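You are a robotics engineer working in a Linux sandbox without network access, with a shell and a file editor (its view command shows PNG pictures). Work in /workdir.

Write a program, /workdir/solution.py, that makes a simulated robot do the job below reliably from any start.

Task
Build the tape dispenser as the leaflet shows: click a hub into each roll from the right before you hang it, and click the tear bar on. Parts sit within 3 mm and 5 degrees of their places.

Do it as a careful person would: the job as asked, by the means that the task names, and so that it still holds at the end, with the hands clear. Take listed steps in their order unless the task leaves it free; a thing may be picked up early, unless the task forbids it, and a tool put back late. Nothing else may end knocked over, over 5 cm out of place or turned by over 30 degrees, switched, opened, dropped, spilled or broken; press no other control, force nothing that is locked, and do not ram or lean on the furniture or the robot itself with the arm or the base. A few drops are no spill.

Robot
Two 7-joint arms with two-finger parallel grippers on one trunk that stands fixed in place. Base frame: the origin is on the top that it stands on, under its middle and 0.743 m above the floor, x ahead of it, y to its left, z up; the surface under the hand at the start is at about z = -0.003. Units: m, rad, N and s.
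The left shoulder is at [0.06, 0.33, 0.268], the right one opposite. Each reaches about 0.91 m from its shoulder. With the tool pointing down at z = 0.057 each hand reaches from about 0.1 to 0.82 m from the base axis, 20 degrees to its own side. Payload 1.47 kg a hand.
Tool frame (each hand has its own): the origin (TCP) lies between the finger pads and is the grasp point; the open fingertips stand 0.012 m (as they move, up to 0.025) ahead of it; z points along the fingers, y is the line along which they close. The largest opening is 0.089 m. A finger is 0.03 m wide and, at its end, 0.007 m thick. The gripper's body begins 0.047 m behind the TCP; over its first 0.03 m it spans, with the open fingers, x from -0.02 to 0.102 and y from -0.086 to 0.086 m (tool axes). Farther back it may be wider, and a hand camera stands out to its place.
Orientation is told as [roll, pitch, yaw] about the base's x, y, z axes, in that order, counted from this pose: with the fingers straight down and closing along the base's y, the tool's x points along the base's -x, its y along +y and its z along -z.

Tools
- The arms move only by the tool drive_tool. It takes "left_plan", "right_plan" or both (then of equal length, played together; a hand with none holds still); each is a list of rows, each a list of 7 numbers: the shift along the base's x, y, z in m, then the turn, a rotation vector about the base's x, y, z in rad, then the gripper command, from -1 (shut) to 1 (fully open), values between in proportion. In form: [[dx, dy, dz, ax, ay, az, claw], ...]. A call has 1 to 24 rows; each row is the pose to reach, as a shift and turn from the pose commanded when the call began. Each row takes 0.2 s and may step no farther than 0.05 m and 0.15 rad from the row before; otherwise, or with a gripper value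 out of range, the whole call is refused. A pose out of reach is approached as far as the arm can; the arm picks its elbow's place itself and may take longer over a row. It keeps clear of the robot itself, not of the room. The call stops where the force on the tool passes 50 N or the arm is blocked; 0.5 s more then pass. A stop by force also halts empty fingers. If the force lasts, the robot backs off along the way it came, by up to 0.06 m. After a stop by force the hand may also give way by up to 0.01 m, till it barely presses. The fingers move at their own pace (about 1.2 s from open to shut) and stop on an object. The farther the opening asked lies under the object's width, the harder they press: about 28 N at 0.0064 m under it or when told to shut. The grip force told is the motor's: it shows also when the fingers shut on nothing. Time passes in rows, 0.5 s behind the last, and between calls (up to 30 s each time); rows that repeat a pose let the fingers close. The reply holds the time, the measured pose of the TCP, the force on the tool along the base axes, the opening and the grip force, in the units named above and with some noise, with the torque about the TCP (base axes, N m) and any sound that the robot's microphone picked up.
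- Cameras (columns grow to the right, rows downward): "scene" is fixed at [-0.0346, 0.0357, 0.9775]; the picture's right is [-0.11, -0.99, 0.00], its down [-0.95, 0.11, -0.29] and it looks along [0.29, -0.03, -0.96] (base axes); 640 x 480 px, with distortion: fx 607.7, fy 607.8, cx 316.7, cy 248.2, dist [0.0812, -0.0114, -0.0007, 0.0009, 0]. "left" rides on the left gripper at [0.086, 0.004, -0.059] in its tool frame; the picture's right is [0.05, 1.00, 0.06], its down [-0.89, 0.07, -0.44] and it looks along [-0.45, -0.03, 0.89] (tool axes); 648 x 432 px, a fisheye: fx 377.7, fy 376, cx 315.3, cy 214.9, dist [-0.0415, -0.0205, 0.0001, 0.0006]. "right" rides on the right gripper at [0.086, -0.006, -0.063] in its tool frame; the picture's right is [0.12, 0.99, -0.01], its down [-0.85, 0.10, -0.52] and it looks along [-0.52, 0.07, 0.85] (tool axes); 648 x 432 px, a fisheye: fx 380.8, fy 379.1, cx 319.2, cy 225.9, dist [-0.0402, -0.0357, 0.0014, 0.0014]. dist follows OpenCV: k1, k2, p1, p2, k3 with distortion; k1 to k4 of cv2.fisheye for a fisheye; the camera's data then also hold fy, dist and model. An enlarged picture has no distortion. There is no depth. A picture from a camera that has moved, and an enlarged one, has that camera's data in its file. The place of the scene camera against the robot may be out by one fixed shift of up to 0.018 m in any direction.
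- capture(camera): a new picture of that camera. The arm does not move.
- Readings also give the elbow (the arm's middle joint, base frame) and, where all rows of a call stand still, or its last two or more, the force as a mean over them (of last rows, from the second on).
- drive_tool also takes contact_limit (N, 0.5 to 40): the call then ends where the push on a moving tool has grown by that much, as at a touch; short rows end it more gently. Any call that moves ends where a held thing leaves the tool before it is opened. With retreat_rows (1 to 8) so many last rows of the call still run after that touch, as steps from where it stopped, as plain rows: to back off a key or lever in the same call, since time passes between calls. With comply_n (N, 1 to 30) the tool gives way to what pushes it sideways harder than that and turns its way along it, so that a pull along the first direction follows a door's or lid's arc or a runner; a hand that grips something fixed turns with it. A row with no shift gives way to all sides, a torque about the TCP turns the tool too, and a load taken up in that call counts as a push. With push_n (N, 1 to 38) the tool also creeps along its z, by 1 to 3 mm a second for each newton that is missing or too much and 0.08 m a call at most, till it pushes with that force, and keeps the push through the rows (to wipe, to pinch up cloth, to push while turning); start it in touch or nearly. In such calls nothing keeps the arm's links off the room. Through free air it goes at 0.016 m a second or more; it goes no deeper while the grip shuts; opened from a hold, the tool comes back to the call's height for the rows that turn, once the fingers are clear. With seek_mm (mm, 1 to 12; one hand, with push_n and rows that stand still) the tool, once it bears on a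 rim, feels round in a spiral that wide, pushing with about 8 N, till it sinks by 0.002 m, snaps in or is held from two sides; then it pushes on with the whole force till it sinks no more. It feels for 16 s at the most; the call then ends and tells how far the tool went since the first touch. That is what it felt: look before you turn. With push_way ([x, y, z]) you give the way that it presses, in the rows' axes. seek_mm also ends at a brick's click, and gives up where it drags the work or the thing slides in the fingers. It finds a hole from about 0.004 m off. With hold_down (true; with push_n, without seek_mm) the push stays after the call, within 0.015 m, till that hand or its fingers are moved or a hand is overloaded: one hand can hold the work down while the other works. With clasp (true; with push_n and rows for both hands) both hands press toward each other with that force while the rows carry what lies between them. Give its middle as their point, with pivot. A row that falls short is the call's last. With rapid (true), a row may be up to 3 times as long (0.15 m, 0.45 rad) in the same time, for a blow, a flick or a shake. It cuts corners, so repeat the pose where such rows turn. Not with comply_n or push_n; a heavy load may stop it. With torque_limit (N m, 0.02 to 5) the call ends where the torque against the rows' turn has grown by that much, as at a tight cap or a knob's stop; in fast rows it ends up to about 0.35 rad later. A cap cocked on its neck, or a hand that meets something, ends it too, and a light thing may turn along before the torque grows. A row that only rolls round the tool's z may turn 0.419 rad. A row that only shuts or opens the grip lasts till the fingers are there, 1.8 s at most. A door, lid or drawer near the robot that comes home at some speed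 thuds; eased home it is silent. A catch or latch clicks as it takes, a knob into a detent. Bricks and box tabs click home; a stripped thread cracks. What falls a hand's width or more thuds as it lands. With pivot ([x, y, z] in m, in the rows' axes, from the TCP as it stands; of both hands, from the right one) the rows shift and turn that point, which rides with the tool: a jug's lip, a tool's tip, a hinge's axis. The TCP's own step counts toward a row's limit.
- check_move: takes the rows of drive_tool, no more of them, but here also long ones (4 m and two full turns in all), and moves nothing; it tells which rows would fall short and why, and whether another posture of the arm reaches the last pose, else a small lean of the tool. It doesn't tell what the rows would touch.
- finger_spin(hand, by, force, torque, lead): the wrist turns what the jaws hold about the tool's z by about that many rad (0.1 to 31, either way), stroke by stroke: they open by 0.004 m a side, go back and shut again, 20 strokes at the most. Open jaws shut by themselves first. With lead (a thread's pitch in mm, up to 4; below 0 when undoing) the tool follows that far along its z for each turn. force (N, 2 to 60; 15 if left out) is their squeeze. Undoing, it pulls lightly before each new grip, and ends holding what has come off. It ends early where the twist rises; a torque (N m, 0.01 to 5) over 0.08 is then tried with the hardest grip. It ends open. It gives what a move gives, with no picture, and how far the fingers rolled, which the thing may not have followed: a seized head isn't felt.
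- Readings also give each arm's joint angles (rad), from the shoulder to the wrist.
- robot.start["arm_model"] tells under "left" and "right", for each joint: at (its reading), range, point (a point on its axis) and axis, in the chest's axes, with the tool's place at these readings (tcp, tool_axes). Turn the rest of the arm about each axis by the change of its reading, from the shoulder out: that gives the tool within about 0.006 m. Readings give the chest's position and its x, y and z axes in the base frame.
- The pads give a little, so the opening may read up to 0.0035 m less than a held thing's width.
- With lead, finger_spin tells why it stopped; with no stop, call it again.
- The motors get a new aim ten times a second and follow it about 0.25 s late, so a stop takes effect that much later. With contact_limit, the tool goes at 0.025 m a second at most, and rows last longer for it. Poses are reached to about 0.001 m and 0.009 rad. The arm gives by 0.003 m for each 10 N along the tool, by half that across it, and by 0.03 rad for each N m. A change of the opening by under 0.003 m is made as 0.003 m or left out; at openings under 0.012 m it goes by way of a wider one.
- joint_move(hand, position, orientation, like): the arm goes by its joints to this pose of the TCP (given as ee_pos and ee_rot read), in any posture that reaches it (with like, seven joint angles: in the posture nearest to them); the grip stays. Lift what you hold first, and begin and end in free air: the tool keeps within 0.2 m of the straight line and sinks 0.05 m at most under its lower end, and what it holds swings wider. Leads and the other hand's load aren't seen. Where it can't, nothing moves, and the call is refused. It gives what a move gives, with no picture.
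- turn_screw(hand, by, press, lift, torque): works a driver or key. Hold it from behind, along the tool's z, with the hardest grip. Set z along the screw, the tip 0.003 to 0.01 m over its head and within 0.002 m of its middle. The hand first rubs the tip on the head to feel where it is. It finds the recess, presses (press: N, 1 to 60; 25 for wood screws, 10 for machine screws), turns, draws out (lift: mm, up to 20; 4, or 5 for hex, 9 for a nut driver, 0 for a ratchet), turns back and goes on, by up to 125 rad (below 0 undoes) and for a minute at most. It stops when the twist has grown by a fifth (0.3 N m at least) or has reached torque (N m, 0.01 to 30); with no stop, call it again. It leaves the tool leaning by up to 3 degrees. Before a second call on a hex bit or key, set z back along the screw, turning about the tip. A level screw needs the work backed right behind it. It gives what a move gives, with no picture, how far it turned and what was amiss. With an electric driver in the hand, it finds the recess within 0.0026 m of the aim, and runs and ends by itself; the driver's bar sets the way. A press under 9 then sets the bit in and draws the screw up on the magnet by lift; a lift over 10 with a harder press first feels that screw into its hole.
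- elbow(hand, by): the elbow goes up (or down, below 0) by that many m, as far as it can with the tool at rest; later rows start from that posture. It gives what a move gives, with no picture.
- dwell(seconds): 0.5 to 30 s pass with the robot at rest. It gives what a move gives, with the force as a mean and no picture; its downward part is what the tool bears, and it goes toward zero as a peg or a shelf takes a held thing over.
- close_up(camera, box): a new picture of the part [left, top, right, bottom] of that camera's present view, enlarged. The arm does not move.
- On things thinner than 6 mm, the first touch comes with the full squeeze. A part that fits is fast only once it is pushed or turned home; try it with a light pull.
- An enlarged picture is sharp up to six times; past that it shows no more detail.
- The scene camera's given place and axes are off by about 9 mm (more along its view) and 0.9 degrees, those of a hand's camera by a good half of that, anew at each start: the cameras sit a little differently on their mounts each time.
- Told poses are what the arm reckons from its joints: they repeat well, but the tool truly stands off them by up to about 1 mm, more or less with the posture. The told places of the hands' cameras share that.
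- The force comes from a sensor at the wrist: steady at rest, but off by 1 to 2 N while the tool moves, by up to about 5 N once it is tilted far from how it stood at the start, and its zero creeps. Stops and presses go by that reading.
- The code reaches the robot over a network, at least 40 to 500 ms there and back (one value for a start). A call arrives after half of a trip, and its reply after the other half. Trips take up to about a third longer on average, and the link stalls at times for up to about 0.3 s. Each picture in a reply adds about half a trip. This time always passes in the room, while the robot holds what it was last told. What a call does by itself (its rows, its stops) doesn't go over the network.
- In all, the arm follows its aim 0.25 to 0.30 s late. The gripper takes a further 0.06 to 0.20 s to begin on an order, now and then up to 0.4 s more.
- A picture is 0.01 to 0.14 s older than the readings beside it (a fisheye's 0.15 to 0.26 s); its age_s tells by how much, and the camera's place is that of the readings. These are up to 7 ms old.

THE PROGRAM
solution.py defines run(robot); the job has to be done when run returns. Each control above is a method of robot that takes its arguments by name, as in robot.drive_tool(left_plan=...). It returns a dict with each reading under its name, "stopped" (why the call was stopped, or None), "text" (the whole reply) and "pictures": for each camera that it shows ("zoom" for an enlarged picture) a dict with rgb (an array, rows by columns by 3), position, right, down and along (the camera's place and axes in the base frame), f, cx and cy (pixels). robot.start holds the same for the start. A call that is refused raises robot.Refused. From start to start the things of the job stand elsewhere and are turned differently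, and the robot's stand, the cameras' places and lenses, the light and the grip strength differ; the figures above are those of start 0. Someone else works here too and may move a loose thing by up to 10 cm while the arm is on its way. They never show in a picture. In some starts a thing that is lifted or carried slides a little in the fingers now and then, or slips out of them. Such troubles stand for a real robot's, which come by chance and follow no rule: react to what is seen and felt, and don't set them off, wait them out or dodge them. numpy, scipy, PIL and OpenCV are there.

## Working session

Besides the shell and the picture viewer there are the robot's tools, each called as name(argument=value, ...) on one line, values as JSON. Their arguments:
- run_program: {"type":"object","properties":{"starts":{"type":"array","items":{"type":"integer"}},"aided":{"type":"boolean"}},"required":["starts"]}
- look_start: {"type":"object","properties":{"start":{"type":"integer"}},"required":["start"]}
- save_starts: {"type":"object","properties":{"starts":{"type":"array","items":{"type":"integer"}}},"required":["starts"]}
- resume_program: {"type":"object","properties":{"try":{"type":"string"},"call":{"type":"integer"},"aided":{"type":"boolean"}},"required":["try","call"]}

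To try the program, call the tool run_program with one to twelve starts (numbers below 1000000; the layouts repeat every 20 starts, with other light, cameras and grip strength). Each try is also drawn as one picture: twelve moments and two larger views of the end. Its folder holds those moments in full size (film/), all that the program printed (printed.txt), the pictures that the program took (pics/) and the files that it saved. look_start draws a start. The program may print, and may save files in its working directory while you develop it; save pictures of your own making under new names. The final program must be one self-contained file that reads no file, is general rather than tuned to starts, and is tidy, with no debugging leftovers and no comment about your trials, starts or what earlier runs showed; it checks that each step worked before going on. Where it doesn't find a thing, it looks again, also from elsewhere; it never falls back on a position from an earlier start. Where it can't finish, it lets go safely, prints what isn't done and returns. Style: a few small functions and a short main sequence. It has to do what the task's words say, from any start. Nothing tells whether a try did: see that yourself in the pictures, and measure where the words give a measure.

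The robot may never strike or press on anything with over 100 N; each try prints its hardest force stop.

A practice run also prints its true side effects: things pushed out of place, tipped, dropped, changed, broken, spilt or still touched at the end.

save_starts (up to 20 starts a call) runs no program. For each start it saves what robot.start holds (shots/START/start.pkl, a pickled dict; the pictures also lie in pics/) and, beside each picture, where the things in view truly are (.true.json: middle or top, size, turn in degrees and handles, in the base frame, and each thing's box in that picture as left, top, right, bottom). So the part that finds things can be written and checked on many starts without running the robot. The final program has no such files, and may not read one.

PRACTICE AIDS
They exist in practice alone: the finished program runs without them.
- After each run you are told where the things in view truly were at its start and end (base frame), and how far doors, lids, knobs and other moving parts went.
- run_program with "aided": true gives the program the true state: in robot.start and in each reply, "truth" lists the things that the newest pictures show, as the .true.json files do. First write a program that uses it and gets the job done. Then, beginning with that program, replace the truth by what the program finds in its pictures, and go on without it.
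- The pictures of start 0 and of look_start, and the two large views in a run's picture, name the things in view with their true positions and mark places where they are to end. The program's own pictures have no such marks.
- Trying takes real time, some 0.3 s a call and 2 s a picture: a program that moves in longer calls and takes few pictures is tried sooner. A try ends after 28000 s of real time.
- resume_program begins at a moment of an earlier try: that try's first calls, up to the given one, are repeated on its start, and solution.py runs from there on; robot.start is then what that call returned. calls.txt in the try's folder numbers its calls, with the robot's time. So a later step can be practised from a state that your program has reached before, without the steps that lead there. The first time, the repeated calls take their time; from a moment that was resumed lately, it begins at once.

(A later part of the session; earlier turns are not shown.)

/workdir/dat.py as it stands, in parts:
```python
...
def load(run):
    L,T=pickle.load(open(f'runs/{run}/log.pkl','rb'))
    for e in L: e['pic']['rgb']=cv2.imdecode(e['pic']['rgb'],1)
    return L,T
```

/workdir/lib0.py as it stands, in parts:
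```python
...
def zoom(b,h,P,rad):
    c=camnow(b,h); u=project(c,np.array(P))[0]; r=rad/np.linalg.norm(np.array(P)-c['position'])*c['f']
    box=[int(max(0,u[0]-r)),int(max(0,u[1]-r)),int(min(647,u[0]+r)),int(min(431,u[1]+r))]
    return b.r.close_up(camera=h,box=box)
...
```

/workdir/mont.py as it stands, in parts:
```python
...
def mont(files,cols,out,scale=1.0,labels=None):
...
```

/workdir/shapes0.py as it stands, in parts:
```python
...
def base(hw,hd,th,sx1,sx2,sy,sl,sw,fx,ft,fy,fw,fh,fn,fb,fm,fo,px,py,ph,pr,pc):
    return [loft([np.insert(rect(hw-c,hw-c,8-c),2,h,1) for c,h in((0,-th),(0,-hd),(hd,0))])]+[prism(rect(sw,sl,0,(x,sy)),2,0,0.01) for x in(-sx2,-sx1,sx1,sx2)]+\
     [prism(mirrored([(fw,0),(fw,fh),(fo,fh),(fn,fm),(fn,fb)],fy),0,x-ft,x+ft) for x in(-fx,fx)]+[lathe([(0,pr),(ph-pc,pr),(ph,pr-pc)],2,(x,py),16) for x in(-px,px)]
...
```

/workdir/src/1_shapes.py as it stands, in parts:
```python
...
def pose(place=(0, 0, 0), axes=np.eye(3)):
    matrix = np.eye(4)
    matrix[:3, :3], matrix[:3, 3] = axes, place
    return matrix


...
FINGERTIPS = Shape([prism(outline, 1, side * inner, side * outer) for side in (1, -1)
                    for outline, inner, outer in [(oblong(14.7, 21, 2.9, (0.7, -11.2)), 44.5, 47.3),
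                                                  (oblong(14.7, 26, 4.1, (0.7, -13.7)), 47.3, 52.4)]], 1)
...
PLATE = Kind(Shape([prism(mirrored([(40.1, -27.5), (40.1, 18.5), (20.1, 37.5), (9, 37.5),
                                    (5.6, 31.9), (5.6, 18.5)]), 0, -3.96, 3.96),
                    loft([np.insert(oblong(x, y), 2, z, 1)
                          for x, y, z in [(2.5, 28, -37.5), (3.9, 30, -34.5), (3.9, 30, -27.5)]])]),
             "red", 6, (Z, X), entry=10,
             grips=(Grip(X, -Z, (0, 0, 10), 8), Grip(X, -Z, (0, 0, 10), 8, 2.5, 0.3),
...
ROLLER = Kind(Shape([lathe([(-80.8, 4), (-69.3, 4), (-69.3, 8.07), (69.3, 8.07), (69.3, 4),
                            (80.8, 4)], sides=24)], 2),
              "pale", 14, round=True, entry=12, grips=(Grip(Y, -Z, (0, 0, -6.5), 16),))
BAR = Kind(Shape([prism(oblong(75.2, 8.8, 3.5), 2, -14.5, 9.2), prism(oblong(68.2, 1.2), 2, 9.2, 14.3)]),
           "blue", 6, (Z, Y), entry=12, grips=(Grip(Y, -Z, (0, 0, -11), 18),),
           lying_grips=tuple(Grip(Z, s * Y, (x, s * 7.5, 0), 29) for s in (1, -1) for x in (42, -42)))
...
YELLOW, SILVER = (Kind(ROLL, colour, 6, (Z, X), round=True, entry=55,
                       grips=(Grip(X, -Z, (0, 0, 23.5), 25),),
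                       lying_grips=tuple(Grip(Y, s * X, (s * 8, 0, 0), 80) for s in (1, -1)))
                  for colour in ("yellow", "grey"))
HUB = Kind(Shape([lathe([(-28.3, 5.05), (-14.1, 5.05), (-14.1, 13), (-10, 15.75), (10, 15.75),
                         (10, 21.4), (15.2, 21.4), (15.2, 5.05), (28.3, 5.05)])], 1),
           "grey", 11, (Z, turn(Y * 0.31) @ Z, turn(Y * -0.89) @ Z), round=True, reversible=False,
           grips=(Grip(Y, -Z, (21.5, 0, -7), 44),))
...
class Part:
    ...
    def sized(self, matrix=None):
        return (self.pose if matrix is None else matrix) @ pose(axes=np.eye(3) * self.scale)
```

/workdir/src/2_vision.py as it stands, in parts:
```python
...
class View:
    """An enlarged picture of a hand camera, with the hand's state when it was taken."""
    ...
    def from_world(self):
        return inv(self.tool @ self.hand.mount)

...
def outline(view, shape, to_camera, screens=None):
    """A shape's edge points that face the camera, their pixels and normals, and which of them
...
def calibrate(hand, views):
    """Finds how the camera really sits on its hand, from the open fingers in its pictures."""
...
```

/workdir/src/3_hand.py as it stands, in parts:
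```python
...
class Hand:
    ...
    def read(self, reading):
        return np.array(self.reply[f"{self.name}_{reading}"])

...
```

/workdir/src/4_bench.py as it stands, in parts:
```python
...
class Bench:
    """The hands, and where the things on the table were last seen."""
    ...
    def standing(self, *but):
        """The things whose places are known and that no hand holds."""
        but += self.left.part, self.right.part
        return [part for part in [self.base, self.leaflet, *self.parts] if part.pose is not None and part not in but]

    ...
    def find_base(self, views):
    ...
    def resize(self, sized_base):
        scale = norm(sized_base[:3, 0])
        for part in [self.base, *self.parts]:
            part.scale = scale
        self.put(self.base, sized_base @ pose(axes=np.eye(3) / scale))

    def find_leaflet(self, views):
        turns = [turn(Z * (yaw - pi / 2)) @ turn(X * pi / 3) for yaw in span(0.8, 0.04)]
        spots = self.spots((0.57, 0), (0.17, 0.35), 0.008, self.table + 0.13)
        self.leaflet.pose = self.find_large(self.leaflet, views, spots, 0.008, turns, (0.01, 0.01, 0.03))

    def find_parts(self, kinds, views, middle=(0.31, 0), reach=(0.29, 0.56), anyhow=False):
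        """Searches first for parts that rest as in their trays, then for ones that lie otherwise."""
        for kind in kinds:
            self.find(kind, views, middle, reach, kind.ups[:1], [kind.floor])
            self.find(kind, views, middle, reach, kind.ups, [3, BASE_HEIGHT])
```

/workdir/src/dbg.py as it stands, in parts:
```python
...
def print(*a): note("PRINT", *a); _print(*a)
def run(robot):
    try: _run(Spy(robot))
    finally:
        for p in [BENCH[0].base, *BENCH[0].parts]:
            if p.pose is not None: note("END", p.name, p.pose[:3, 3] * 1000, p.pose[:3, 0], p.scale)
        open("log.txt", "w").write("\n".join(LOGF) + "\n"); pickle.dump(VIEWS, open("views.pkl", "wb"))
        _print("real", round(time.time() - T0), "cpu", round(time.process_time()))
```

```bash
cd /workdir && cat src/3_hand.py src/4_bench.py src/dbg.py src/t_survey.py build.sh
```

```text
# ---------------------------------------------------------------- moving

class Hand:
    def __init__(self, robot, name):
        self.robot, self.name = robot, name
        self.side = 1 if name == "left" else -1
        self.reply = robot.start
        self.lens = robot.start["pictures"][name]
        self.shoulder = np.add(robot.start["chest position"], robot.start["arm_model"][name]["point"][0])
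        self.told_mount = self.mount = inv(self.pose) @ camera_pose(self.lens)
        self.calibrated = False
        self.claw = 1.0
        self.part = None    # what it holds
        self.hold = None    # that part's pose in the tool frame

    def read(self, reading):
        return np.array(self.reply[f"{self.name}_{reading}"])

    @property
    def pose(self):
        return pose(self.read("ee_pos"), Rotation.from_euler("xyz", self.read("ee_rot")).as_matrix() @ DOWN)

    @property
    def opening(self):
        return float(self.read("width"))

    def middle_yaw(self, place):
        """The tool's yaw at a place when the wrist is in the middle of its range."""
        return np.arctan2(*(place - self.shoulder)[1::-1]) + self.side * pi

    def strain(self, tool):
        """A cost for poses that lean far or turn the wrist near its stop."""
        lean, yaw = lean_and_yaw(tool)
        return norm(lean) ** 2 + 4 * max(0, abs(wrap(yaw - self.middle_yaw(tool[:3, 3]))) - 2.6)

    def route(self, goals, step, angle):
        """Poses along straight legs through the goals, turning the way that the wrist allows."""
        place, (lean, yaw) = self.pose[:3, 3], lean_and_yaw(self.pose)
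        wound = self.middle_yaw(place) + self.side * self.read("joint angles")[6]
        start, poses = np.r_[place, lean, wound + wrap(yaw - wound)], []
        for goal in goals:
            lean, yaw = lean_and_yaw(goal)
            near = norm(goal[:2, 3] - start[:2]) < 0.08 and abs(wrap(yaw - start[6])) < 0.3
            middle = start[6] if near else self.middle_yaw(goal[:3, 3])
            leg = np.r_[goal[:3, 3], lean, middle + wrap(yaw - middle)] - start
            count = int(max(norm(leg[:3]) / step, (norm(leg[3:6]) + abs(leg[6])) / angle)) + 1
            for now in np.linspace(start, start + leg, count + 1)[1:]:
                poses.append(pose(now[:3], turn(now[3:6]) @ turn(Z * now[6]) @ DOWN))
            start = start + leg
        return poses

    def plan(self, poses, start):
        return {f"{self.name}_plan": [[*map(float, goal[:3, 3] - start[:3, 3]),
                                       *map(float, rotvec(goal[:3, :3] @ start[:3, :3].T)), self.claw]
                                      for goal in poses]}

    def reaches(self, *goals):
        try:
            reply = self.robot.check_move(**self.plan(self.route(goals, 0.5, 1.0), self.pose))
        except self.robot.Refused:
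            return False
        note("reach", self.name, goals[-1][:3, 3], reply["text"]) if "fall short" in reply["text"] else None
        return "fall short" not in reply["text"]

    def move(self, *goals, step=0.04, **options):
        """Drives through the goals; False if something stopped the hand."""
        start, poses = self.pose, self.route(goals, step, 0.135) + [goals[-1]]
        for first in range(0, len(poses), 24):
            self.reply = self.robot.drive_tool(**self.plan(poses[first:first + 24], start), **options)
            if self.reply["stopped"]:
                return False
            start = poses[first:first + 24][-1]
        return True

    def go(self, *goals, **options):
        """A move that has to arrive."""
        if not self.move(*goals, **options) or norm(self.pose[:3, 3] - goals[-1][:3, 3]) > 0.012:
            raise Setback(f"the {self.name} hand did not arrive ({self.reply['stopped']})")

    def settle(self, goal):
        """Takes out what a move has left between the told pose and the goal."""
        for _ in range(3):
            miss = inv(goal) @ self.pose
            if norm(miss[:3, 3]) < 0.3 * MM and norm(rotvec(miss[:3, :3])) < 0.004:
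                break
            self.go(goal, step=0.01)

    def stay(self, rows=1, **options):
        self.reply = self.robot.drive_tool(**self.plan([np.eye(4)] * rows, np.eye(4)), **options)

    def jaws(self, opening):
        self.claw = float(np.clip(2 * opening / WIDE_OPEN - 1, -1, 1))
        self.stay(3)

    def heard(self, sound):
        return any(sound in line and "sound" in line for line in self.reply["text"].splitlines())

    def photo(self, target=None, radius=None):
        """An enlarged picture of all that the camera sees, or of a ball round the target."""
        height, width = self.lens["rgb"].shape[:2]
        middle, half = np.array([width, height]) / 2, 0.41 * width
        if target is not None:
            way = apply(inv(self.pose @ self.mount), target)
            angles = way[:2] / norm(way[:2]) * np.arctan2(norm(way[:2]), way[2])
            middle = np.clip(self.lens["f"] * angles + (self.lens["cx"], self.lens["cy"]), 20, (width - 20, height - 20))
            half = min(half, self.lens["f"] * np.arctan(radius / norm(way)))
        box = np.clip(np.r_[middle - half, middle + half], 0, [width, height] * 2)
        return View(self.robot.close_up(camera=self.name, box=box.astype(int).tolist())["pictures"]["zoom"], self)


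# ---------------------------------------------------------------- knowing where things are

FOUND = 0.55   # share of a part's rim that the pictures must bear out


class Bench:
    """The hands, and where the things on the table were last seen."""

    def __init__(self, robot):
        self.hands = self.left, self.right = Hand(robot, "left"), Hand(robot, "right")
        self.base, self.leaflet = Part("base", BASE), Part("leaflet", LEAFLET)
        self.parts = ([Part("side plate", PLATE) for _ in SLOTS]
                      + [Part("tear bar", BAR), Part("guide roller", ROLLER), Part("yellow roll", YELLOW),
                         Part("silver roll", SILVER), Part("hub", HUB), Part("hub", HUB)])

    @property
    def unit(self):
        """The length of a nominal millimetre in this kit."""
        return MM * self.base.scale

    @property
    def table(self):
        return self.base.pose[2, 3] - BASE_HEIGHT * self.unit

    def other(self, hand):
        return self.right if hand is self.left else self.left

    def standing(self, *but):
        """The things whose places are known and that no hand holds."""
        but += self.left.part, self.right.part
        return [part for part in [self.base, self.leaflet, *self.parts] if part.pose is not None and part not in but]

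    def loose(self, kind=None):
        return [part for part in self.parts if part.seat is None and kind in (None, part.kind)
                and part not in (self.left.part, self.right.part)]

    def sights(self, views, part):
        """The newest picture fixes the frame, so that a fit holds for the arm as it stands now."""
        others = [apply(thing.sized(), thing.kind.shape.triangles) for thing in self.standing(part)]
        return [Sight(view, view.from_world,
                      np.vstack([apply(view.from_tool, view.gripper.triangles)]
                                + [apply(view.from_world, triangles) for triangles in others]),
                      0 if view is views[-1] else 0.7 * MM) for view in views]

    def fit(self, part, first, views, shift=0.004, angle=0.1):
        """Refines a pose for a part; gives it, and what each picture makes of it."""
        guess = Guess(part.sized(first), shift, angle * (Z if part is self.base else 1) + 0.001)
        counts = refine(self.sights(views, part), part.kind.shape, part.kind.colour, guess)
        found = guess.pose() @ pose(axes=np.eye(3) / part.scale)
        if part.kind.round:
            found[:3, :3] = found[:3, :3] @ turn(X * np.arctan2(-found[2, 1], found[2, 2]))
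        return found, counts

    def confirm(self, part, views):
        """Whether the part is still about where it was; if so, its pose is brought up to date."""
        found, counts = self.fit(part, part.pose, views)
        note("confirm", part.name, counts.ravel(), (found - part.pose)[:3, 3] * 1000, rotvec(found[:3, :3] @ part.pose[:3, :3].T))
        if agreement(counts) < FOUND or (counts[-1, 1] > 40 and agreement(counts[-1]) < 0.8 * FOUND):
            return False
        self.put(part, found)
        return True

    def put(self, part, place):
        part.pose = place
        for rider in self.parts if part is self.base else ():
            if rider.seat is not None:
                rider.pose = place @ rider.seat

    def spots(self, middle, reach, step, height):
        """Places on the table round a middle, in front of the leaflet."""
        spots = grid(span(reach[0], step) + middle[0], span(reach[1], step) + middle[1], [height])
        if self.leaflet.pose is None:
            return spots
        local = apply(inv(self.leaflet.pose), spots)
        return spots[(local[:, 2] > 0) | (abs(local[:, 0]) > 0.21)]

    def find(self, kind, views, middle, reach, ups, floors):
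        """Searches the pictures for the missing parts of a kind."""
        missing = [part for part in self.loose(kind) if part.pose is None]
        if not missing:
            return
        trials, scale = [], self.base.scale
        for up, floor in product(ups, floors):
            rest = turn(swing(up, Z)) * scale
            height = self.table + floor * self.unit - (kind.shape.corners @ rest[2]).min()
            spots = coloured_spots(views, kind.colour, self.spots(middle, reach, 0.0035, height))
            circle = 0.01 if kind.round and up[0] == 1 else pi if kind.reversible and up[2] == 1 else 2 * pi
            trials += [(turn(Z * yaw) @ rest, spots) for yaw in np.arange(0, circle, 0.0055 / kind.shape.radius)]
        poses = [trial @ pose(axes=np.eye(3) / scale)
                 for trial in search(views, kind.shape, kind.colour, trials, 0.0035, 14 if kind is PLATE else 8)]
        for part in missing:
            poses = [trial for trial in poses if self.vacant(trial, kind)]
            fits = [self.fit(part, trial, views) for trial in poses[:6]]
            fits = [(agreement(counts), found) for found, counts in fits if self.vacant(found, kind)]
            score, found = max(fits, key=lambda fit: fit[0], default=(0, None))
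            note("find", part.name, [fit[0] for fit in fits], None if found is None else found[:3, 3])
            if score > FOUND:
                part.pose = found

    def vacant(self, place, kind):
        return all(norm(place[:3, 3] - part.pose[:3, 3]) > (0.012 if kind is PLATE else 0.025)
                   for part in self.standing(self.base))

    def find_large(self, part, views, spots, step, turns, angle, size=()):
        """Searches for the base or the leaflet; gives its pose, which includes its size."""
        shape, colour = part.kind.shape, part.kind.colour
        spots = coloured_spots(views, colour, spots)
        guesses = [Guess(trial, 0.006, angle, size)
                   for trial in search(views, shape, colour, [(axes, spots) for axes in turns], step, 6)]
        scores = [agreement(refine(self.sights(views, part), shape, colour, guess, 2 * step)) for guess in guesses]
        note("find", part.name, scores)
        if max(scores, default=0) < FOUND:
            raise Setback(f"the {part.name} is not to be seen")
        return guesses[np.argmax(scores)].pose()

    def find_base(self, views):
        first = self.base.pose is None
        middle, reach = ((0.3, 0, 0.015), (0.2, 0.28)) if first else (self.base.pose[:3, 3], (0.15, 0.15))
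        turns = [turn(Z * yaw) * scale for yaw in np.arange(0, 2 * pi, 0.07)
                 for scale in ((0.96, 1.04) if first else (self.base.scale,))]
        found = self.find_large(self.base, views, self.spots(middle, reach, 0.006, middle[2]), 0.006, turns,
                                0.05 * Z + 0.001, 0.03 if first else ())
        self.resize(found)

    def resize(self, sized_base):
        scale = norm(sized_base[:3, 0])
        for part in [self.base, *self.parts]:
            part.scale = scale
        self.put(self.base, sized_base @ pose(axes=np.eye(3) / scale))

    def find_leaflet(self, views):
        turns = [turn(Z * (yaw - pi / 2)) @ turn(X * pi / 3) for yaw in span(0.8, 0.04)]
        spots = self.spots((0.57, 0), (0.17, 0.35), 0.008, self.table + 0.13)
        self.leaflet.pose = self.find_large(self.leaflet, views, spots, 0.008, turns, (0.01, 0.01, 0.03))

    def find_parts(self, kinds, views, middle=(0.31, 0), reach=(0.29, 0.56), anyhow=False):
        """Searches first for parts that rest as in their trays, then for ones that lie otherwise."""
        for kind in kinds:
            self.find(kind, views, middle, reach, kind.ups[:1], [kind.floor])
            self.find(kind, views, middle, reach, kind.ups, [3, BASE_HEIGHT])




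# ================= development only
import pickle, time, traceback
LOGF = []
T0 = time.time()
def fmt(v):
    if isinstance(v, (float, np.floating)): return f"{v:.3f}"
    if isinstance(v, (np.ndarray, list, tuple)): return "[" + " ".join(fmt(x) for x in v) + "]"
    return str(v)
def note(*a): LOGF.append(" ".join(fmt(v) for v in a).replace(".000 ", " ").replace(".000]", "]"))
class Spy:
    def __init__(s, robot): s.r = robot; s.start = robot.start; s.Refused = robot.Refused; s.n = 0
    def __getattr__(s, name):
        def call(**k):
            s.n += 1
            rep = getattr(s.r, name)(**k)
            if name == "drive_tool":
                h = "left" if "left_plan" in k else "right"
                extra = [l for l in rep["text"].splitlines() if not l.startswith(("t:", "left_", "right_", "chest", "left joints", "right joints"))]
                note(f"  #{s.n}", h[0], rep["t"], np.array(rep[h + "_ee_pos"]) * 1000, rep[h + "_ee_rot"], "F", str(rep[h + "_ft_force"]), "w", rep[h + "_width"] * 1000,
                     "q", str(np.round(rep[h + "_joint angles"], 1).tolist()), {a: b for a, b in k.items() if "plan" not in a} or "", *extra)
            return rep
        return call
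VIEWS = []
_init = View.__init__
def _spy_init(self, picture, hand):
    _init(self, picture, hand)
    self.index = len(VIEWS)
    state = [(p.name, p.scale, p.pose, p.seat) for p in [BENCH[0].base, BENCH[0].leaflet, *BENCH[0].parts]] if BENCH else None
    VIEWS.append(dict(pic={k: v for k, v in picture.items() if k != "rgb"}, hand=hand.name, told=hand.told_mount, mount=hand.mount, opening=hand.opening, hold=hand.hold, state=state, call=getattr(hand.robot, "n", 0)))
    note("  view", self.index, hand.name)
View.__init__ = _spy_init
BENCH = []
_binit = Bench.__init__
def _spy_bench(self, robot): _binit(self, robot); BENCH[:] = [self]
Bench.__init__ = _spy_bench
_run, _print = run, print
def print(*a): note("PRINT", *a); _print(*a)
def run(robot):
    try: _run(Spy(robot))
    finally:
        for p in [BENCH[0].base, *BENCH[0].parts]:
            if p.pose is not None: note("END", p.name, p.pose[:3, 3] * 1000, p.pose[:3, 0], p.scale)
        open("log.txt", "w").write("\n".join(LOGF) + "\n"); pickle.dump(VIEWS, open("views.pkl", "wb"))
        _print("real", round(time.time() - T0), "cpu", round(time.process_time()))
SURVEY = [(0.40, 0.27, 0.4), (0.31, 0.12, 0.4), (0.37, -0.02, 0.05)]
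def run(robot):
    b = Bench(robot); views = []
    for hand in b.hands:
        o = b.other(hand)
        o.move(raised(o.pose, max(0, 0.3 - o.pose[2, 3])), pose([0.42, 0.33 * o.side, 0.31], turn(Z * o.side * 0.6) @ DOWN))
        own = []
        for x, y, pitch in SURVEY:
            place = np.array([x, y * hand.side, 0.3])
            yaw = hand.side * max(0, hand.side * hand.middle_yaw(place) - 2.6)
            hand.move(pose(place, turn(Z * yaw) @ turn(Y * pitch) @ DOWN))
            own.append(hand.photo())
        views += own
#!/bin/bash
# usage: build.sh extra files...   (dev build with logging)
cat src/[1-4]_*.py "$@" src/dbg.py > solution.py
```

```bash
cd /workdir && for s in 3 4 7 9 12 17; do echo == $s; cat runs/008_start$s/log.txt | cut -c1-260; done | head -80; ls runs/008_start3 runs/008_start3/pics; cat dat.py mont.py; python3 -c "
import json;d=json.load(open('shots/3/pics/000_scene.true.json'));print(json.dumps(d)[:3000])"; ls shots/3/pics
```

```text
== 3
  #1 r 2.500 [420.300 -330.100 309.800] [0 0.002 -0.599] F [-0.3, 0.0, 0.2] w 88.800 q [0.7, -0.5, -0.5, 2.2, -0.2, 1.4, -2.3] 
  #2 l 4.800 [399.800 270.300 300] [-0.005 0.400 0.370] F [0.3, -0.1, -0.1] w 88.800 q [1.2, -0.3, -1.0, 2.0, -0.0, 1.7, -2.5] 
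  view 0 left
  #4 l 7.500 [309.400 120 300.100] [0.005 0.400 0] F [0.1, 0.1, -0.1] w 88.800 q [1.4, -0.3, -0.7, 2.1, 0.0, 1.6, -2.4] 
  view 1 left
  #6 l 9.900 [370.300 -20.200 300.100] [0.002 0.054 -0.005] F [0.0, 0.0, 0.1] w 88.800 q [1.5, -0.0, -0.6, 1.8, 0.0, 1.4, -2.3] 
  view 2 left
  #8 l 13.600 [420.100 330.800 309.600] [-0.005 -0.005 0.604] F [0.0, -0.2, 0.0] w 88.800 q [1.0, -0.6, -0.8, 2.2, -0.4, 1.4, -2.1] 
  #9 r 15.700 [400.200 -269 300.600] [0.003 0.398 -0.367] F [-0.4, 0.0, 0.0] w 88.800 q [0.8, -0.2, -0.7, 2.0, 0.1, 1.7, -2.6] 
  view 3 right
  #11 r 18.300 [308.700 -120.400 299.600] [-0.001 0.396 0.002] F [-0.1, 0.3, 0.2] w 88.800 q [1.0, -0.3, -0.4, 2.1, 0.1, 1.6, -2.5] 
  view 4 right
  #13 r 20.700 [370.800 19.900 299.900] [0 0.052 0] F [-0.1, 0.2, 0.4] w 88.800 q [1.0, -0.0, -0.2, 1.8, 0.0, 1.3, -2.3] 
  view 5 right
== 4
  #1 r 2.800 [419.800 -330.600 310.200] [-0.002 0.002 -0.604] F [0.1, 0.0, -0.3] w 88.900 q [0.2, -0.4, -0.2, 2.2, -0.1, 1.4, -2.5] 
  #2 l 8.200 [418 373.100 280.300] [0.049 -0.199 -3.031] F [-0.2, -0.2, 0.1] w 88.900 q [-0.5, -0.2, 0.3, 2.1, 0.1, 1.5, -0.1] 
  #3 l 13.600 [400.200 270.400 299.700] [0 0.396 0.368] F [-0.2, 0.0, 0.1] w 88.900 q [-0.2, -0.2, 0.2, 2.0, 0.2, 1.7, -2.8] 
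  view 0 left
  #5 l 15.600 [309.800 119.300 300.100] [0.004 0.405 0] F [-0.3, 0.1, 0.1] w 88.900 q [0.0, -0.3, 0.4, 2.1, 0.3, 1.7, -2.7] 
  view 1 left
  #7 l 17.300 [369.900 -19.900 299.900] [-0.004 0.051 0] F [-0.2, -0.2, -0.1] w 88.900 q [0.2, -0.0, 0.7, 1.8, 0.1, 1.3, -2.3] 
  view 2 left
  #9 l 20.200 [420.500 330.700 310.600] [0.002 -0.004 0.597] F [0.1, -0.2, 0.2] w 88.900 q [-0.2, -0.4, 0.2, 2.2, 0.1, 1.3, -2.6] 
  #10 r 22 [400 -269.400 300.700] [0.005 0.399 -0.363] F [-0.4, -0.3, -0.4] w 88.900 q [0.3, -0.2, -0.2, 2.0, 0.1, 1.7, -2.7] 
  view 3 right
  #12 r 23.900 [309.900 -120.200 299.300] [0 0.400 0] F [-0.3, -0.3, -0.3] w 88.900 q [0.5, -0.2, 0.0, 2.1, 0.2, 1.7, -2.6] 
  view 4 right
  #14 r 25.600 [369.900 20.500 299.700] [-0.002 0.052 -0.002] F [0.3, 0.0, -0.1] w 88.900 q [0.6, -0.0, 0.2, 1.8, 0.0, 1.3, -2.3] 
  view 5 right
== 7
  #1 r 2.500 [419.100 -330.200 310.500] [0.005 0 -0.600] F [0.2, -0.2, 0.2] w 88.900 q [0.6, -0.5, -0.5, 2.2, -0.2, 1.4, -2.4] 
  #2 l 4.700 [400 271 300.400] [0.002 0.400 0.367] F [0.2, -0.1, 0.0] w 88.900 q [1.1, -0.3, -0.9, 2.0, 0.0, 1.7, -2.6] 
  view 0 left
  #4 l 7.100 [309.700 118.800 299] [0.004 0.400 0.004] F [0.3, -0.1, -0.1] w 88.900 q [1.2, -0.3, -0.6, 2.1, 0.1, 1.6, -2.5] 
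  view 1 left
  #6 l 9.300 [369.900 -19.600 300.200] [-0.007 0.051 -0.005] F [0.1, 0.0, 0.1] w 88.900 q [1.3, -0.0, -0.5, 1.8, 0.0, 1.3, -2.3] 
  view 2 left
  #8 l 12.700 [420 330.400 310] [0 0.002 0.602] F [0.0, 0.0, 0.1] w 88.900 q [1.0, -0.6, -0.7, 2.2, -0.4, 1.4, -2.2] 
  #9 r 14.700 [401.100 -269.600 299.800] [-0.001 0.398 -0.367] F [0.2, -0.2, 0.2] w 88.900 q [0.7, -0.2, -0.6, 2.0, 0.1, 1.7, -2.6] 
  view 3 right
  #11 r 17 [309 -120 299.900] [-0.007 0.401 0.004] F [0.1, -0.1, 0.2] w 88.900 q [0.9, -0.2, -0.3, 2.1, 0.1, 1.7, -2.6] 
  view 4 right
  #13 r 19.100 [370.700 20.600 299.800] [0.003 0.052 -0.005] F [0.1, 0.0, 0.2] w 88.900 q [0.9, -0.0, -0.1, 1.8, 0.0, 1.3, -2.3] 
  view 5 right
== 9
  #1 r 3.100 [412.600 -272.100 306.900] [0.003 0.003 -0.468] F [0.1, 0.0, 0.0] w 88.800 q [0.3, -0.4, -0.1, 2.2, -0.1, 1.3, -2.5]  the right forearm leant on something, up to 21 N stops so far: 1 stopped in row 8 (right hand): the arm was blocked; the commande
  #2 l 8.700 [445.200 320.100 295.300] [0.047 -0.199 -3.026] F [0.2, 0.1, -0.1] w 88.800 q [-0.7, -0.2, 0.6, 2.0, 0.2, 1.5, 0.0]  stops so far: 1
  #3 l 14.300 [399.700 270.200 299.900] [-0.004 0.398 0.367] F [0.4, 0.1, -0.1] w 88.800 q [-0.3, -0.2, 0.4, 2.0, 0.2, 1.7, -2.8]  stops so far: 1
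  view 0 left
  #5 l 16.900 [310 119.900 299.900] [0 0.401 0] F [0.2, 0.1, 0.1] w 88.800 q [-0.2, -0.3, 0.6, 2.1, 0.3, 1.7, -2.8]  stops so far: 1
  view 1 left
  #7 l 19.300 [370.400 -20.600 300.700] [0.003 0.052 -0.002] F [0.2, -0.1, 0.0] w 88.800 q [-0.1, -0.0, 0.9, 1.8, 0.0, 1.4, -2.3]  stops so far: 1
  view 2 left
  #9 l 22.800 [419.400 331.200 309.600] [-0.002 0.002 0.602] F [0.0, 0.1, -0.2] w 88.800 q [-0.4, -0.4, 0.4, 2.2, 0.2, 1.4, -2.7]  stops so far: 1
  #10 r 24.600 [400.100 -268.500 304.400] [0 0.309 -0.375] F [0.3, 0.3, 0.5] w 88.800 q [0.3, -0.2, -0.2, 2.0, 0.1, 1.6, -2.7]  the right wrist leant on something, up to 44 N hardest press of base, trunk or arm so far: 43 N stops so far: 2 stopped in row 5 (ri
  view 3 right
  #12 r 27.100 [309.200 -119.600 299.600] [0 0.405 -0.005] F [0.4, 0.5, 0.8] w 88.800 q [0.6, -0.2, -0.0, 2.1, 0.2, 1.7, -2.6]  the right wrist leant on something, up to 8 N hardest press of base, trunk or arm so far: 43 N stops so far: 2
  view 4 right
  #14 r 29.400 [370 20 300.200] [0 0.051 0.003] F [0.3, -0.3, -0.2] w 88.800 q [0.7, -0.0, 0.2, 1.8, 0.0, 1.3, -2.3]  hardest press of base, trunk or arm so far: 43 N stops so far: 2
  view 5 right
== 12
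  #1 r 2.300 [420 -331 309.800] [0.003 0.001 -0.599] F [0.2, 0.4, 0.0] w 88.800 q [0.5, -0.5, -0.4, 2.2, -0.2, 1.4, -2.4] 
  #2 l 4.500 [400.200 270.100 300] [-0.005 0.398 0.361] F [0.3, -0.2, 0.1] w 88.800 q [1.2, -0.3, -1.0, 2.0, -0.0, 1.7, -2.5] 
  view 0 left
  #4 l 6.700 [309.200 119.300 300.100] [0.003 0.401 0.005] F [0.1, -0.1, -0.5] w 88.800 q [1.4, -0.3, -0.7, 2.1, 0.0, 1.6, -2.4] 
  view 1 left
  #6 l 8.800 [371 -20 300.100] [0.005 0.052 0.003] F [0.3, 0.0, 0.2] w 88.800 q [1.4, -0.0, -0.6, 1.8, 0.0, 1.4, -2.3] 
  view 2 left
  #8 l 12 [419.600 330.900 309.800] [0 0 0.593] F [0.2, -0.1, 0.1] w 88.800 q [1.0, -0.6, -0.8, 2.2, -0.4, 1.5, -2.1] 
  #9 r 13.900 [400 -269 300.600] [0 0.398 -0.368] F [-0.2, 0.0, 0.1] w 88.800 q [0.7, -0.2, -0.5, 2.0, 0.1, 1.7, -2.6] 
  view 3 right
  #11 r 16.200 [309.500 -120 299.800] [-0.005 0.400 0.002] F [0.1, -0.2, 0.1] w 88.800 q [0.9, -0.2, -0.3, 2.1, 0.2, 1.6, -2.6] 
  view 4 right
  #13 r 18.200 [370.700 19.700 299.800] [0.005 0.056 -0.002] F [-0.2, -0.1, 0.0] w 88.800 q [0.9, -0.0, -0.1, 1.8, 0.0, 1.3, -2.3] 
  view 5 right
== 17
  #1 r 2 [419.500 -330.300 309.900] [0.002 -0.004 -0.597] F [0.0, 0.3, 0.2] w 88.800 q [0.6, -0.5, -0.5, 2.2, -0.2, 1.4, -2.3] 
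  #2 l 4.100 [400.200 269.600 300.400] [0.002 0.400 0.368] F [0.0, 0.1, 0.0] w 88.800 q [1.3, -0.3, -1.0, 2.0, -0.1, 1.7, -2.5] 
runs/008_start3:
calls.txt
film
film.png
log.txt
pics
printed.txt
solution.py
views.pkl

runs/008_start3/pics:
000_left.json
000_left.png
000_right.json
000_right.png
000_scene.json
000_scene.png
003_zoom.json
003_zoom.png
006_zoom.json
006_zoom.png
008_zoom.json
008_zoom.png
013_zoom.json
013_zoom.png
015_zoom.json
015_zoom.png
018_zoom.json
018_zoom.png
import pickle,cv2,numpy as np,glob
def load(run):
    L,T=pickle.load(open(f'runs/{run}/log.pkl','rb'))
    for e in L: e['pic']['rgb']=cv2.imdecode(e['pic']['rgb'],1)
    return L,T
import cv2,numpy as np,sys
def mont(files,cols,out,scale=1.0,labels=None):
    ims=[]
    for i,f in enumerate(files):
        im=cv2.imread(f) if isinstance(f,str) else f.copy()
        if scale!=1: im=cv2.resize(im,None,fx=scale,fy=scale,interpolation=cv2.INTER_AREA if scale<1 else cv2.INTER_CUBIC)
        cv2.putText(im,str(labels[i] if labels else i),(5,18),0,0.6,(0,255,255),2)
        ims.append(im)
    h=max(i.shape[0] for i in ims);w=max(i.shape[1] for i in ims)
    rows=(len(ims)+cols-1)//cols
    M=np.zeros((rows*h,cols*w,3),np.uint8)
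    for k,im in enumerate(ims):
        M[k//cols*h:k//cols*h+im.shape[0],k%cols*w:k%cols*w+im.shape[1]]=im
    cv2.imwrite(out,M)
if __name__=='__main__':
    mont(sys.argv[4:],int(sys.argv[2]),sys.argv[1],float(sys.argv[3]),[f.split('/')[-1][:-4] for f in sys.argv[4:]])
{"time_s": 0.0, "things": [{"name": "tape dispenser base", "centre": [0.252, 0.049, 0.015], "size": [0.169, 0.169, 0.045], "yaw": -84.0, "tilt": 0, "foot_top_z": [-0.008, 0.038], "box": [240, 224, 376, 356]}, {"name": "side plate", "centre": [0.498, 0.304, 0.033], "size": [0.008, 0.075, 0.07], "yaw": 71.0, "tilt": 0, "foot_top_z": [-0.002, 0.068], "box": [225, 78, 263, 117]}, {"name": "side plate", "centre": [0.479, 0.281, 0.033], "size": [0.008, 0.075, 0.07], "yaw": 59.0, "tilt": 0, "foot_top_z": [-0.002, 0.068], "box": [229, 92, 271, 130]}, {"name": "side plate", "centre": [0.468, 0.215, 0.033], "size": [0.008, 0.075, 0.07], "yaw": 71.0, "tilt": 0, "foot_top_z": [-0.002, 0.068], "box": [262, 111, 300, 153]}, {"name": "side plate", "centre": [0.453, 0.171, 0.033], "size": [0.008, 0.075, 0.07], "yaw": 71.0, "tilt": 0, "foot_top_z": [-0.002, 0.068], "box": [282, 129, 317, 171]}, {"name": "guide roller", "centre": [0.395, 0.265, 0.013], "size": [0.015, 0.015, 0.152], "yaw": 161.0, "tilt": 90, "foot_top_z": [0.004, 0.022], "box": [206, 130, 267, 189]}, {"name": "silver reflective tape roll", "centre": [0.334, -0.187, 0.036], "size": [0.075, 0.075, 0.023], "yaw": 173.0, "tilt": 90, "foot_top_z": [-0.004, 0.075], "box": [452, 278, 492, 328]}, {"name": "yellow reflective tape roll", "centre": [0.226, -0.174, 0.036], "size": [0.075, 0.075, 0.023], "yaw": 172.0, "tilt": 90, "foot_top_z": [-0.002, 0.074], "box": [414, 337, 457, 390]}, {"name": "tear bar", "centre": [0.347, 0.292, 0.012], "size": [0.141, 0.017, 0.027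], "yaw": 83.0, "tilt": 0, "foot_top_z": [-0.002, 0.025], "box": [172, 149, 244, 202]}, {"name": "tape hub", "centre": [0.322, -0.285, 0.023], "size": [0.041, 0.041, 0.054], "yaw": 173.0, "tilt": 90, "foot_top_z": [-0.001, 0.048], "box": [511, 325, 548, 355]}, {"name": "tape hub", "centre": [0.213, -0.271, 0.023], "size": [0.041, 0.041, 0.054], "yaw": 173.0, "tilt": 90, "foot_top_z": [-0.001, 0.048], "box": [475, 387, 513, 419]}, {"name": "dispenser parts tray", "centre": [0.418, 0.257, 0.005], "size": [0.216, 0.235, 0.024], "yaw": -109.0, "tilt": 0, "foot_top_z": [-0.008, 0.017], "box": [157, 80, 336, 237]}, {"name": "tape dispenser leaflet", "centre": [0.603, 0.008, 0.125], "size": [0.42, 0.193, 0.265], "yaw": -104.0, "tilt": 0, "foot_top_z": [-0.008, 0.258], "box": [298, -12, 516, 240]}, {"name": "reflective tape tray", "centre": [0.273, -0.231, 0.009], "size": [0.207, 0.235, 0.034], "yaw": -97.0, "tilt": 0, "foot_top_z": [-0.008, 0.026], "box": [383, 262, 578, 467]}]}
000_left.json
000_left.png
000_left.true.json
000_right.json
000_right.png
000_right.true.json
000_scene.json
000_scene.png
000_scene.true.json
```

```bash
cd /workdir && cat > off.py <<'EOF'
"""offline harness"""
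import os; os.environ['OMP_NUM_THREADS']='1'; os.environ['OPENBLAS_NUM_THREADS']='1'
import glob,pickle,json,sys,time,types
import numpy as np, cv2
cv2.setNumThreads(1)
np.set_printoptions(precision=3,suppress=True,linewidth=200)
src=''.join(open(f).read() for f in sorted(glob.glob('/workdir/src/[1-9]_*.py')))
open('/tmp/sol_off.py','w').write(src)
sys.path.insert(0,'/tmp')
import sol_off as S
from sol_off import *
from mont import mont
def fmt(v):
    if isinstance(v,(float,np.floating)): return f"{v:.3f}"
    if isinstance(v,(np.ndarray,list,tuple)): return "["+" ".join(fmt(x) for x in v)+"]"
    return str(v)
QUIET=[False]
S.note=lambda *a: None if QUIET[0] else print(' '.join(fmt(v) for v in a))
class FakeRobot:
    def __init__(s,n): s.start=pickle.load(open(f'/workdir/shots/{n%20}/start.pkl','rb'))
def truth(n):
    T={}
    for f in glob.glob(f'/workdir/shots/{n}/pics/*.true.json'):
        for t in json.load(open(f))['things']: T[(t['name'],tuple(t['centre']) if 'centre' in t else None)]=t
    return list(T.values())
def loadrun(run,told=False,only=None):
    n=int(run.split('start')[1]); b=Bench(FakeRobot(n))
    V=pickle.load(open(f'/workdir/runs/{run}/views.pkl','rb'))
    files=sorted(glob.glob(f'/workdir/runs/{run}/pics/*zoom.png'))
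    views=[]
    for i,(v,f) in enumerate(zip(V,files)):
        h=b.left if v['hand']=='left' else b.right
        h.told_mount=v['told']; h.mount=v['told'] if told else v['mount']
        if only is not None and i not in only: views.append(None); continue
        h.reply=dict(h.reply); h.reply[h.name+'_width']=v['opening']
        w=View(dict(v['pic'],rgb=cv2.imread(f)[...,::-1]),h); w.rec=v; w.index=i
        views.append(w)
    return b,views
def setstate(b,view):
    for p,(name,scale,po,seat) in zip([b.base,b.leaflet,*b.parts],view.rec['state']): p.scale,p.pose,p.seat=scale,po,seat
def draw(view,items,up=1,screens=None):
    """items: (shape,to_camera)"""
    im=np.uint8(np.clip(view.image,0,255))[...,::-1].copy()
    im=np.uint8(255*(im/255)**0.7)
    if up!=1: im=cv2.resize(im,None,fx=up,fy=up,interpolation=cv2.INTER_CUBIC)
    for shape,tc in items:
        _,px,nr,rim=outline(view,shape,tc,np.zeros((0,3,3)) if screens is None else screens)
        for p,n,r in zip(px,nr,rim):
            q=(p+.5)*up-.5
            cv2.circle(im,tuple(np.int32(q*16)),10,(0,255,0) if r else (255,0,255),-1,cv2.LINE_AA,4)
    return im
def drawall(b,view,up=1):
    return draw(view,[(p.kind.shape,view.from_world@p.sized()) for p in b.standing()],up)
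EOF
cat > t1.py <<'EOF'
from off import *
ims=[]
for n in (3,4,7,9,12,17):
    b,views=loadrun(f'008_start{n}',True)
    for h in b.hands:
        own=[v for v in views if v.hand is h]
        t=time.time(); ok=calibrate(h,own); print(n,ok,round(time.time()-t,1))
    ims.append(draw(views[3],[(FINGERTIPS,views[3].from_tool)]))
mont(ims,3,'v/a.png',0.8)
EOF
python3 t1.py
```

```text
calibrate left 0.945 [3.669 -1.658 -3.439] [-2.473 -3.054 2.689]
3 True 0.2
calibrate right 0.902 [7.814 3.061 -11.291] [-0.134 5.578 -5.354]
3 True 0.2
calibrate left 0.613 [0.326 0.419 -3.997] [4.974 -7.687 16.651]
4 True 0.2
calibrate right 0.933 [-1.509 2.438 -1.132] [-3.410 -1.576 -1.377]
4 True 0.2
calibrate left 0.821 [8.593 2.602 -3.301] [-2.089 -0.900 -3.329]
7 True 0.2
calibrate right 0.913 [-5.549 -2.152 -0.134] [-1.094 2.205 -0.532]
7 True 0.2
calibrate left 0.933 [2.746 1.973 2.694] [-5.183 -9.506 1.025]
9 True 0.2
calibrate right 0.935 [1.591 -2.202 2.013] [4.550 -3.625 1.349]
9 True 0.2
calibrate left 0.901 [-4.760 -1.881 9.585] [3.370 -2.179 2.447]
12 True 0.2
calibrate right 0.864 [-1.346 -1.641 -7.203] [-3.030 -1.934 2.477]
12 True 0.2
calibrate left 0.869 [1.223 0.396 -2.704] [13.541 -1.245 -6.710]
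17 True 0.3
calibrate right 0.676 [1.069 8.440 0.431] [0.820 -5.770 -0.640]
17 True 0.2
```

View /workdir/v/a.png

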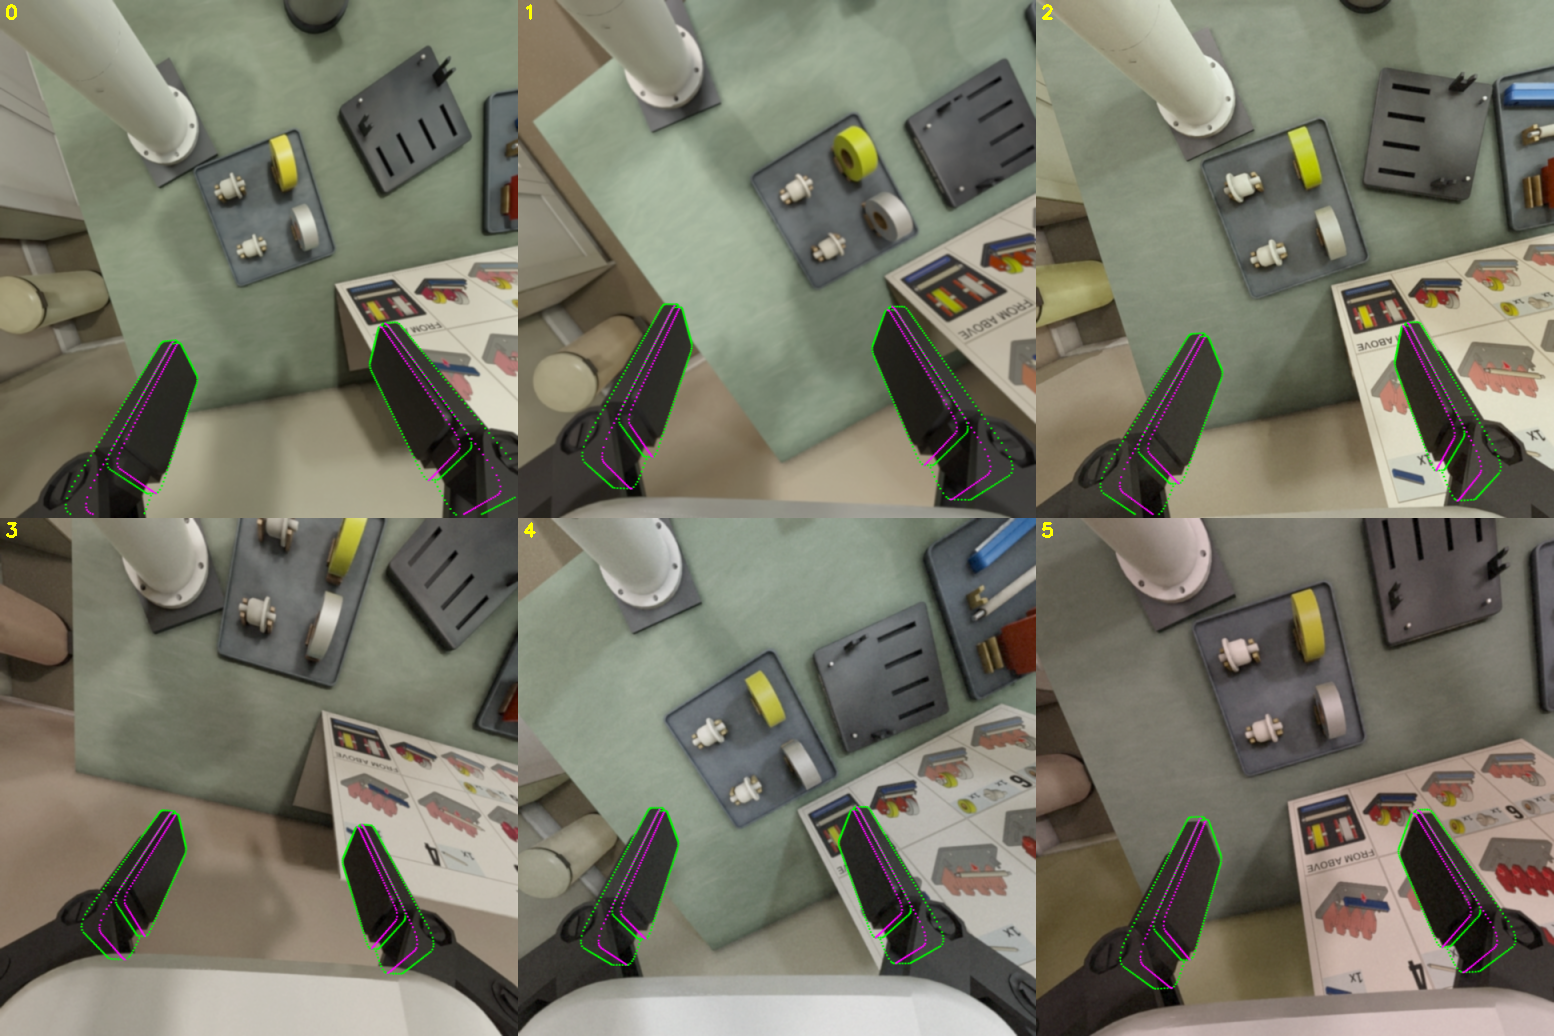

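```bash
cd /workdir && cat > t2.py <<'EOF'
from off import *
NAMES={'side plate':'side plate','tear bar':'tear bar','guide roller':'guide roller','yellow roll':'yellow reflective tape roll','silver roll':'silver reflective tape roll','hub':'tape hub'}
QUIET[0]=len(sys.argv)>2
for n in map(int,sys.argv[1].split(',')):
    b,views=loadrun(f'008_start{n}',True); T=truth(n)
    for h in b.hands: calibrate(h,[v for v in views if v.hand is h])
    t=time.time(); b.find_base(views); t1=time.time()
    tb=[x for x in T if 'base' in x['name']][0]
    print(n,'base',b.base.pose[:3,3],round(b.base.scale,3),round(np.degrees(np.arctan2(b.base.pose[1,0],b.base.pose[0,0])),1),round(b.table,4),'true',tb['centre'],round(tb['size'][0]/.18,3),tb['yaw'],tb['foot_top_z'],round(t1-t,1))
    try:
        b.find_leaflet(views); t2=time.time()
        tb=[x for x in T if 'leaflet' in x['name']][0]
        print('leaflet',b.leaflet.pose[:3,3],round(np.degrees(np.arctan2(b.leaflet.pose[1,0],b.leaflet.pose[0,0])),1),tb['centre'],tb['yaw'],round(t2-t1,1))
    except Setback as e: print(e)
    t2=time.time()
    b.find_parts([PLATE,BAR,ROLLER,YELLOW,SILVER,HUB],views)
    print('parts time',round(time.time()-t2,1))
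    for p in b.parts:
        if p.pose is None: print('  ',p.name,'MISSING'); continue
        c=min([x for x in T if x['name']==NAMES[p.name]],key=lambda x:norm(x['centre']-p.pose[:3,3]))
        print('  ',p.name,(p.pose[:3,3]-c['centre'])*1000,p.pose[:3,0],c['yaw'])
    mont([drawall(b,v) for v in views],3,f'v/s{n}.png',0.8)
EOF
python3 t2.py 3
```

```text
calibrate left 0.945 [3.669 -1.658 -3.439] [-2.473 -3.054 2.689]
calibrate right 0.902 [7.814 3.061 -11.291] [-0.134 5.578 -5.354]
find base [0.813 0.378 0.393 0.395 0.320 0.415]
3 base [0.253 0.049 0.012] 0.93 -84.3 -0.0048 true [0.252, 0.049, 0.015] 0.939 -84.0 [-0.008, 0.038] 20.0
find leaflet [0.889 0.651 0.603 0.440 0.425 0.609]
leaflet [0.581 0.013 0.125] -104.4 [0.603, 0.008, 0.125] -104.0 2.7
find side plate [0.788 0.745 0.768 0.593 0.452 0.544] [0.453 0.169 0.035]
find side plate [0.870 0.768 0.593 0.452 0.544 0.513] [0.468 0.214 0.034]
find side plate [0.824 0.595 0.452 0.544 0.513 0.437] [0.479 0.281 0.034]
find side plate [0.897 0.452 0.544 0.513 0.437 0.394] [0.499 0.304 0.033]
find tear bar [0.546 0.508 0.401 0.419 0.432 0.420] [0.348 0.291 0.012]
find tear bar [0.545 0.554 0.516 0.437 0.418 0.504] [0.348 0.294 0.025]
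find guide roller [0.905 0.791 0.743 0.667 0.563 0.591] [0.396 0.266 0.012]
find yellow roll [0.835 0.324 0.339 0.284 0.287 0.272] [0.225 -0.172 0.039]
find silver roll [0.798 0.547 0.369 0.432 0.376 0.321] [0.333 -0.186 0.038]
find hub [0.820 0.759 0.278 0.332 0.432 0.385] [0.321 -0.285 0.025]
find hub [0.759 0.278 0.332 0.385 0.463] [0.212 -0.271 0.026]
parts time 69.0
   side plate [-0.399 -1.545  1.534] [ 0.321  0.947 -0.019] 71.0
   side plate [ 0.016 -0.503  0.725] [ 0.323  0.947 -0.008] 71.0
   side plate [ 0.475 -0.135  0.551] [0.502 0.865 0.007] 59.0
   side plate [ 1.059 -0.142 -0.002] [ 0.316  0.949 -0.016] 71.0
   tear bar [ 0.596  2.099 13.116] [0.125 0.992 0.029] 83.0
   guide roller [ 1.299  1.231 -1.492] [ 0.324  0.945 -0.033] 161.0
   yellow roll [-0.745  1.524  2.732] [ 0.151  0.989 -0.005] 172.0
   silver roll [-1.036  0.676  2.325] [ 0.125  0.992 -0.004] 173.0
   hub [-1.383 -0.207  2.234] [ 0.125  0.992 -0.009] 173.0
   hub [-0.576  0.275  2.74 ] [ 0.128  0.992 -0.004] 173.0
```

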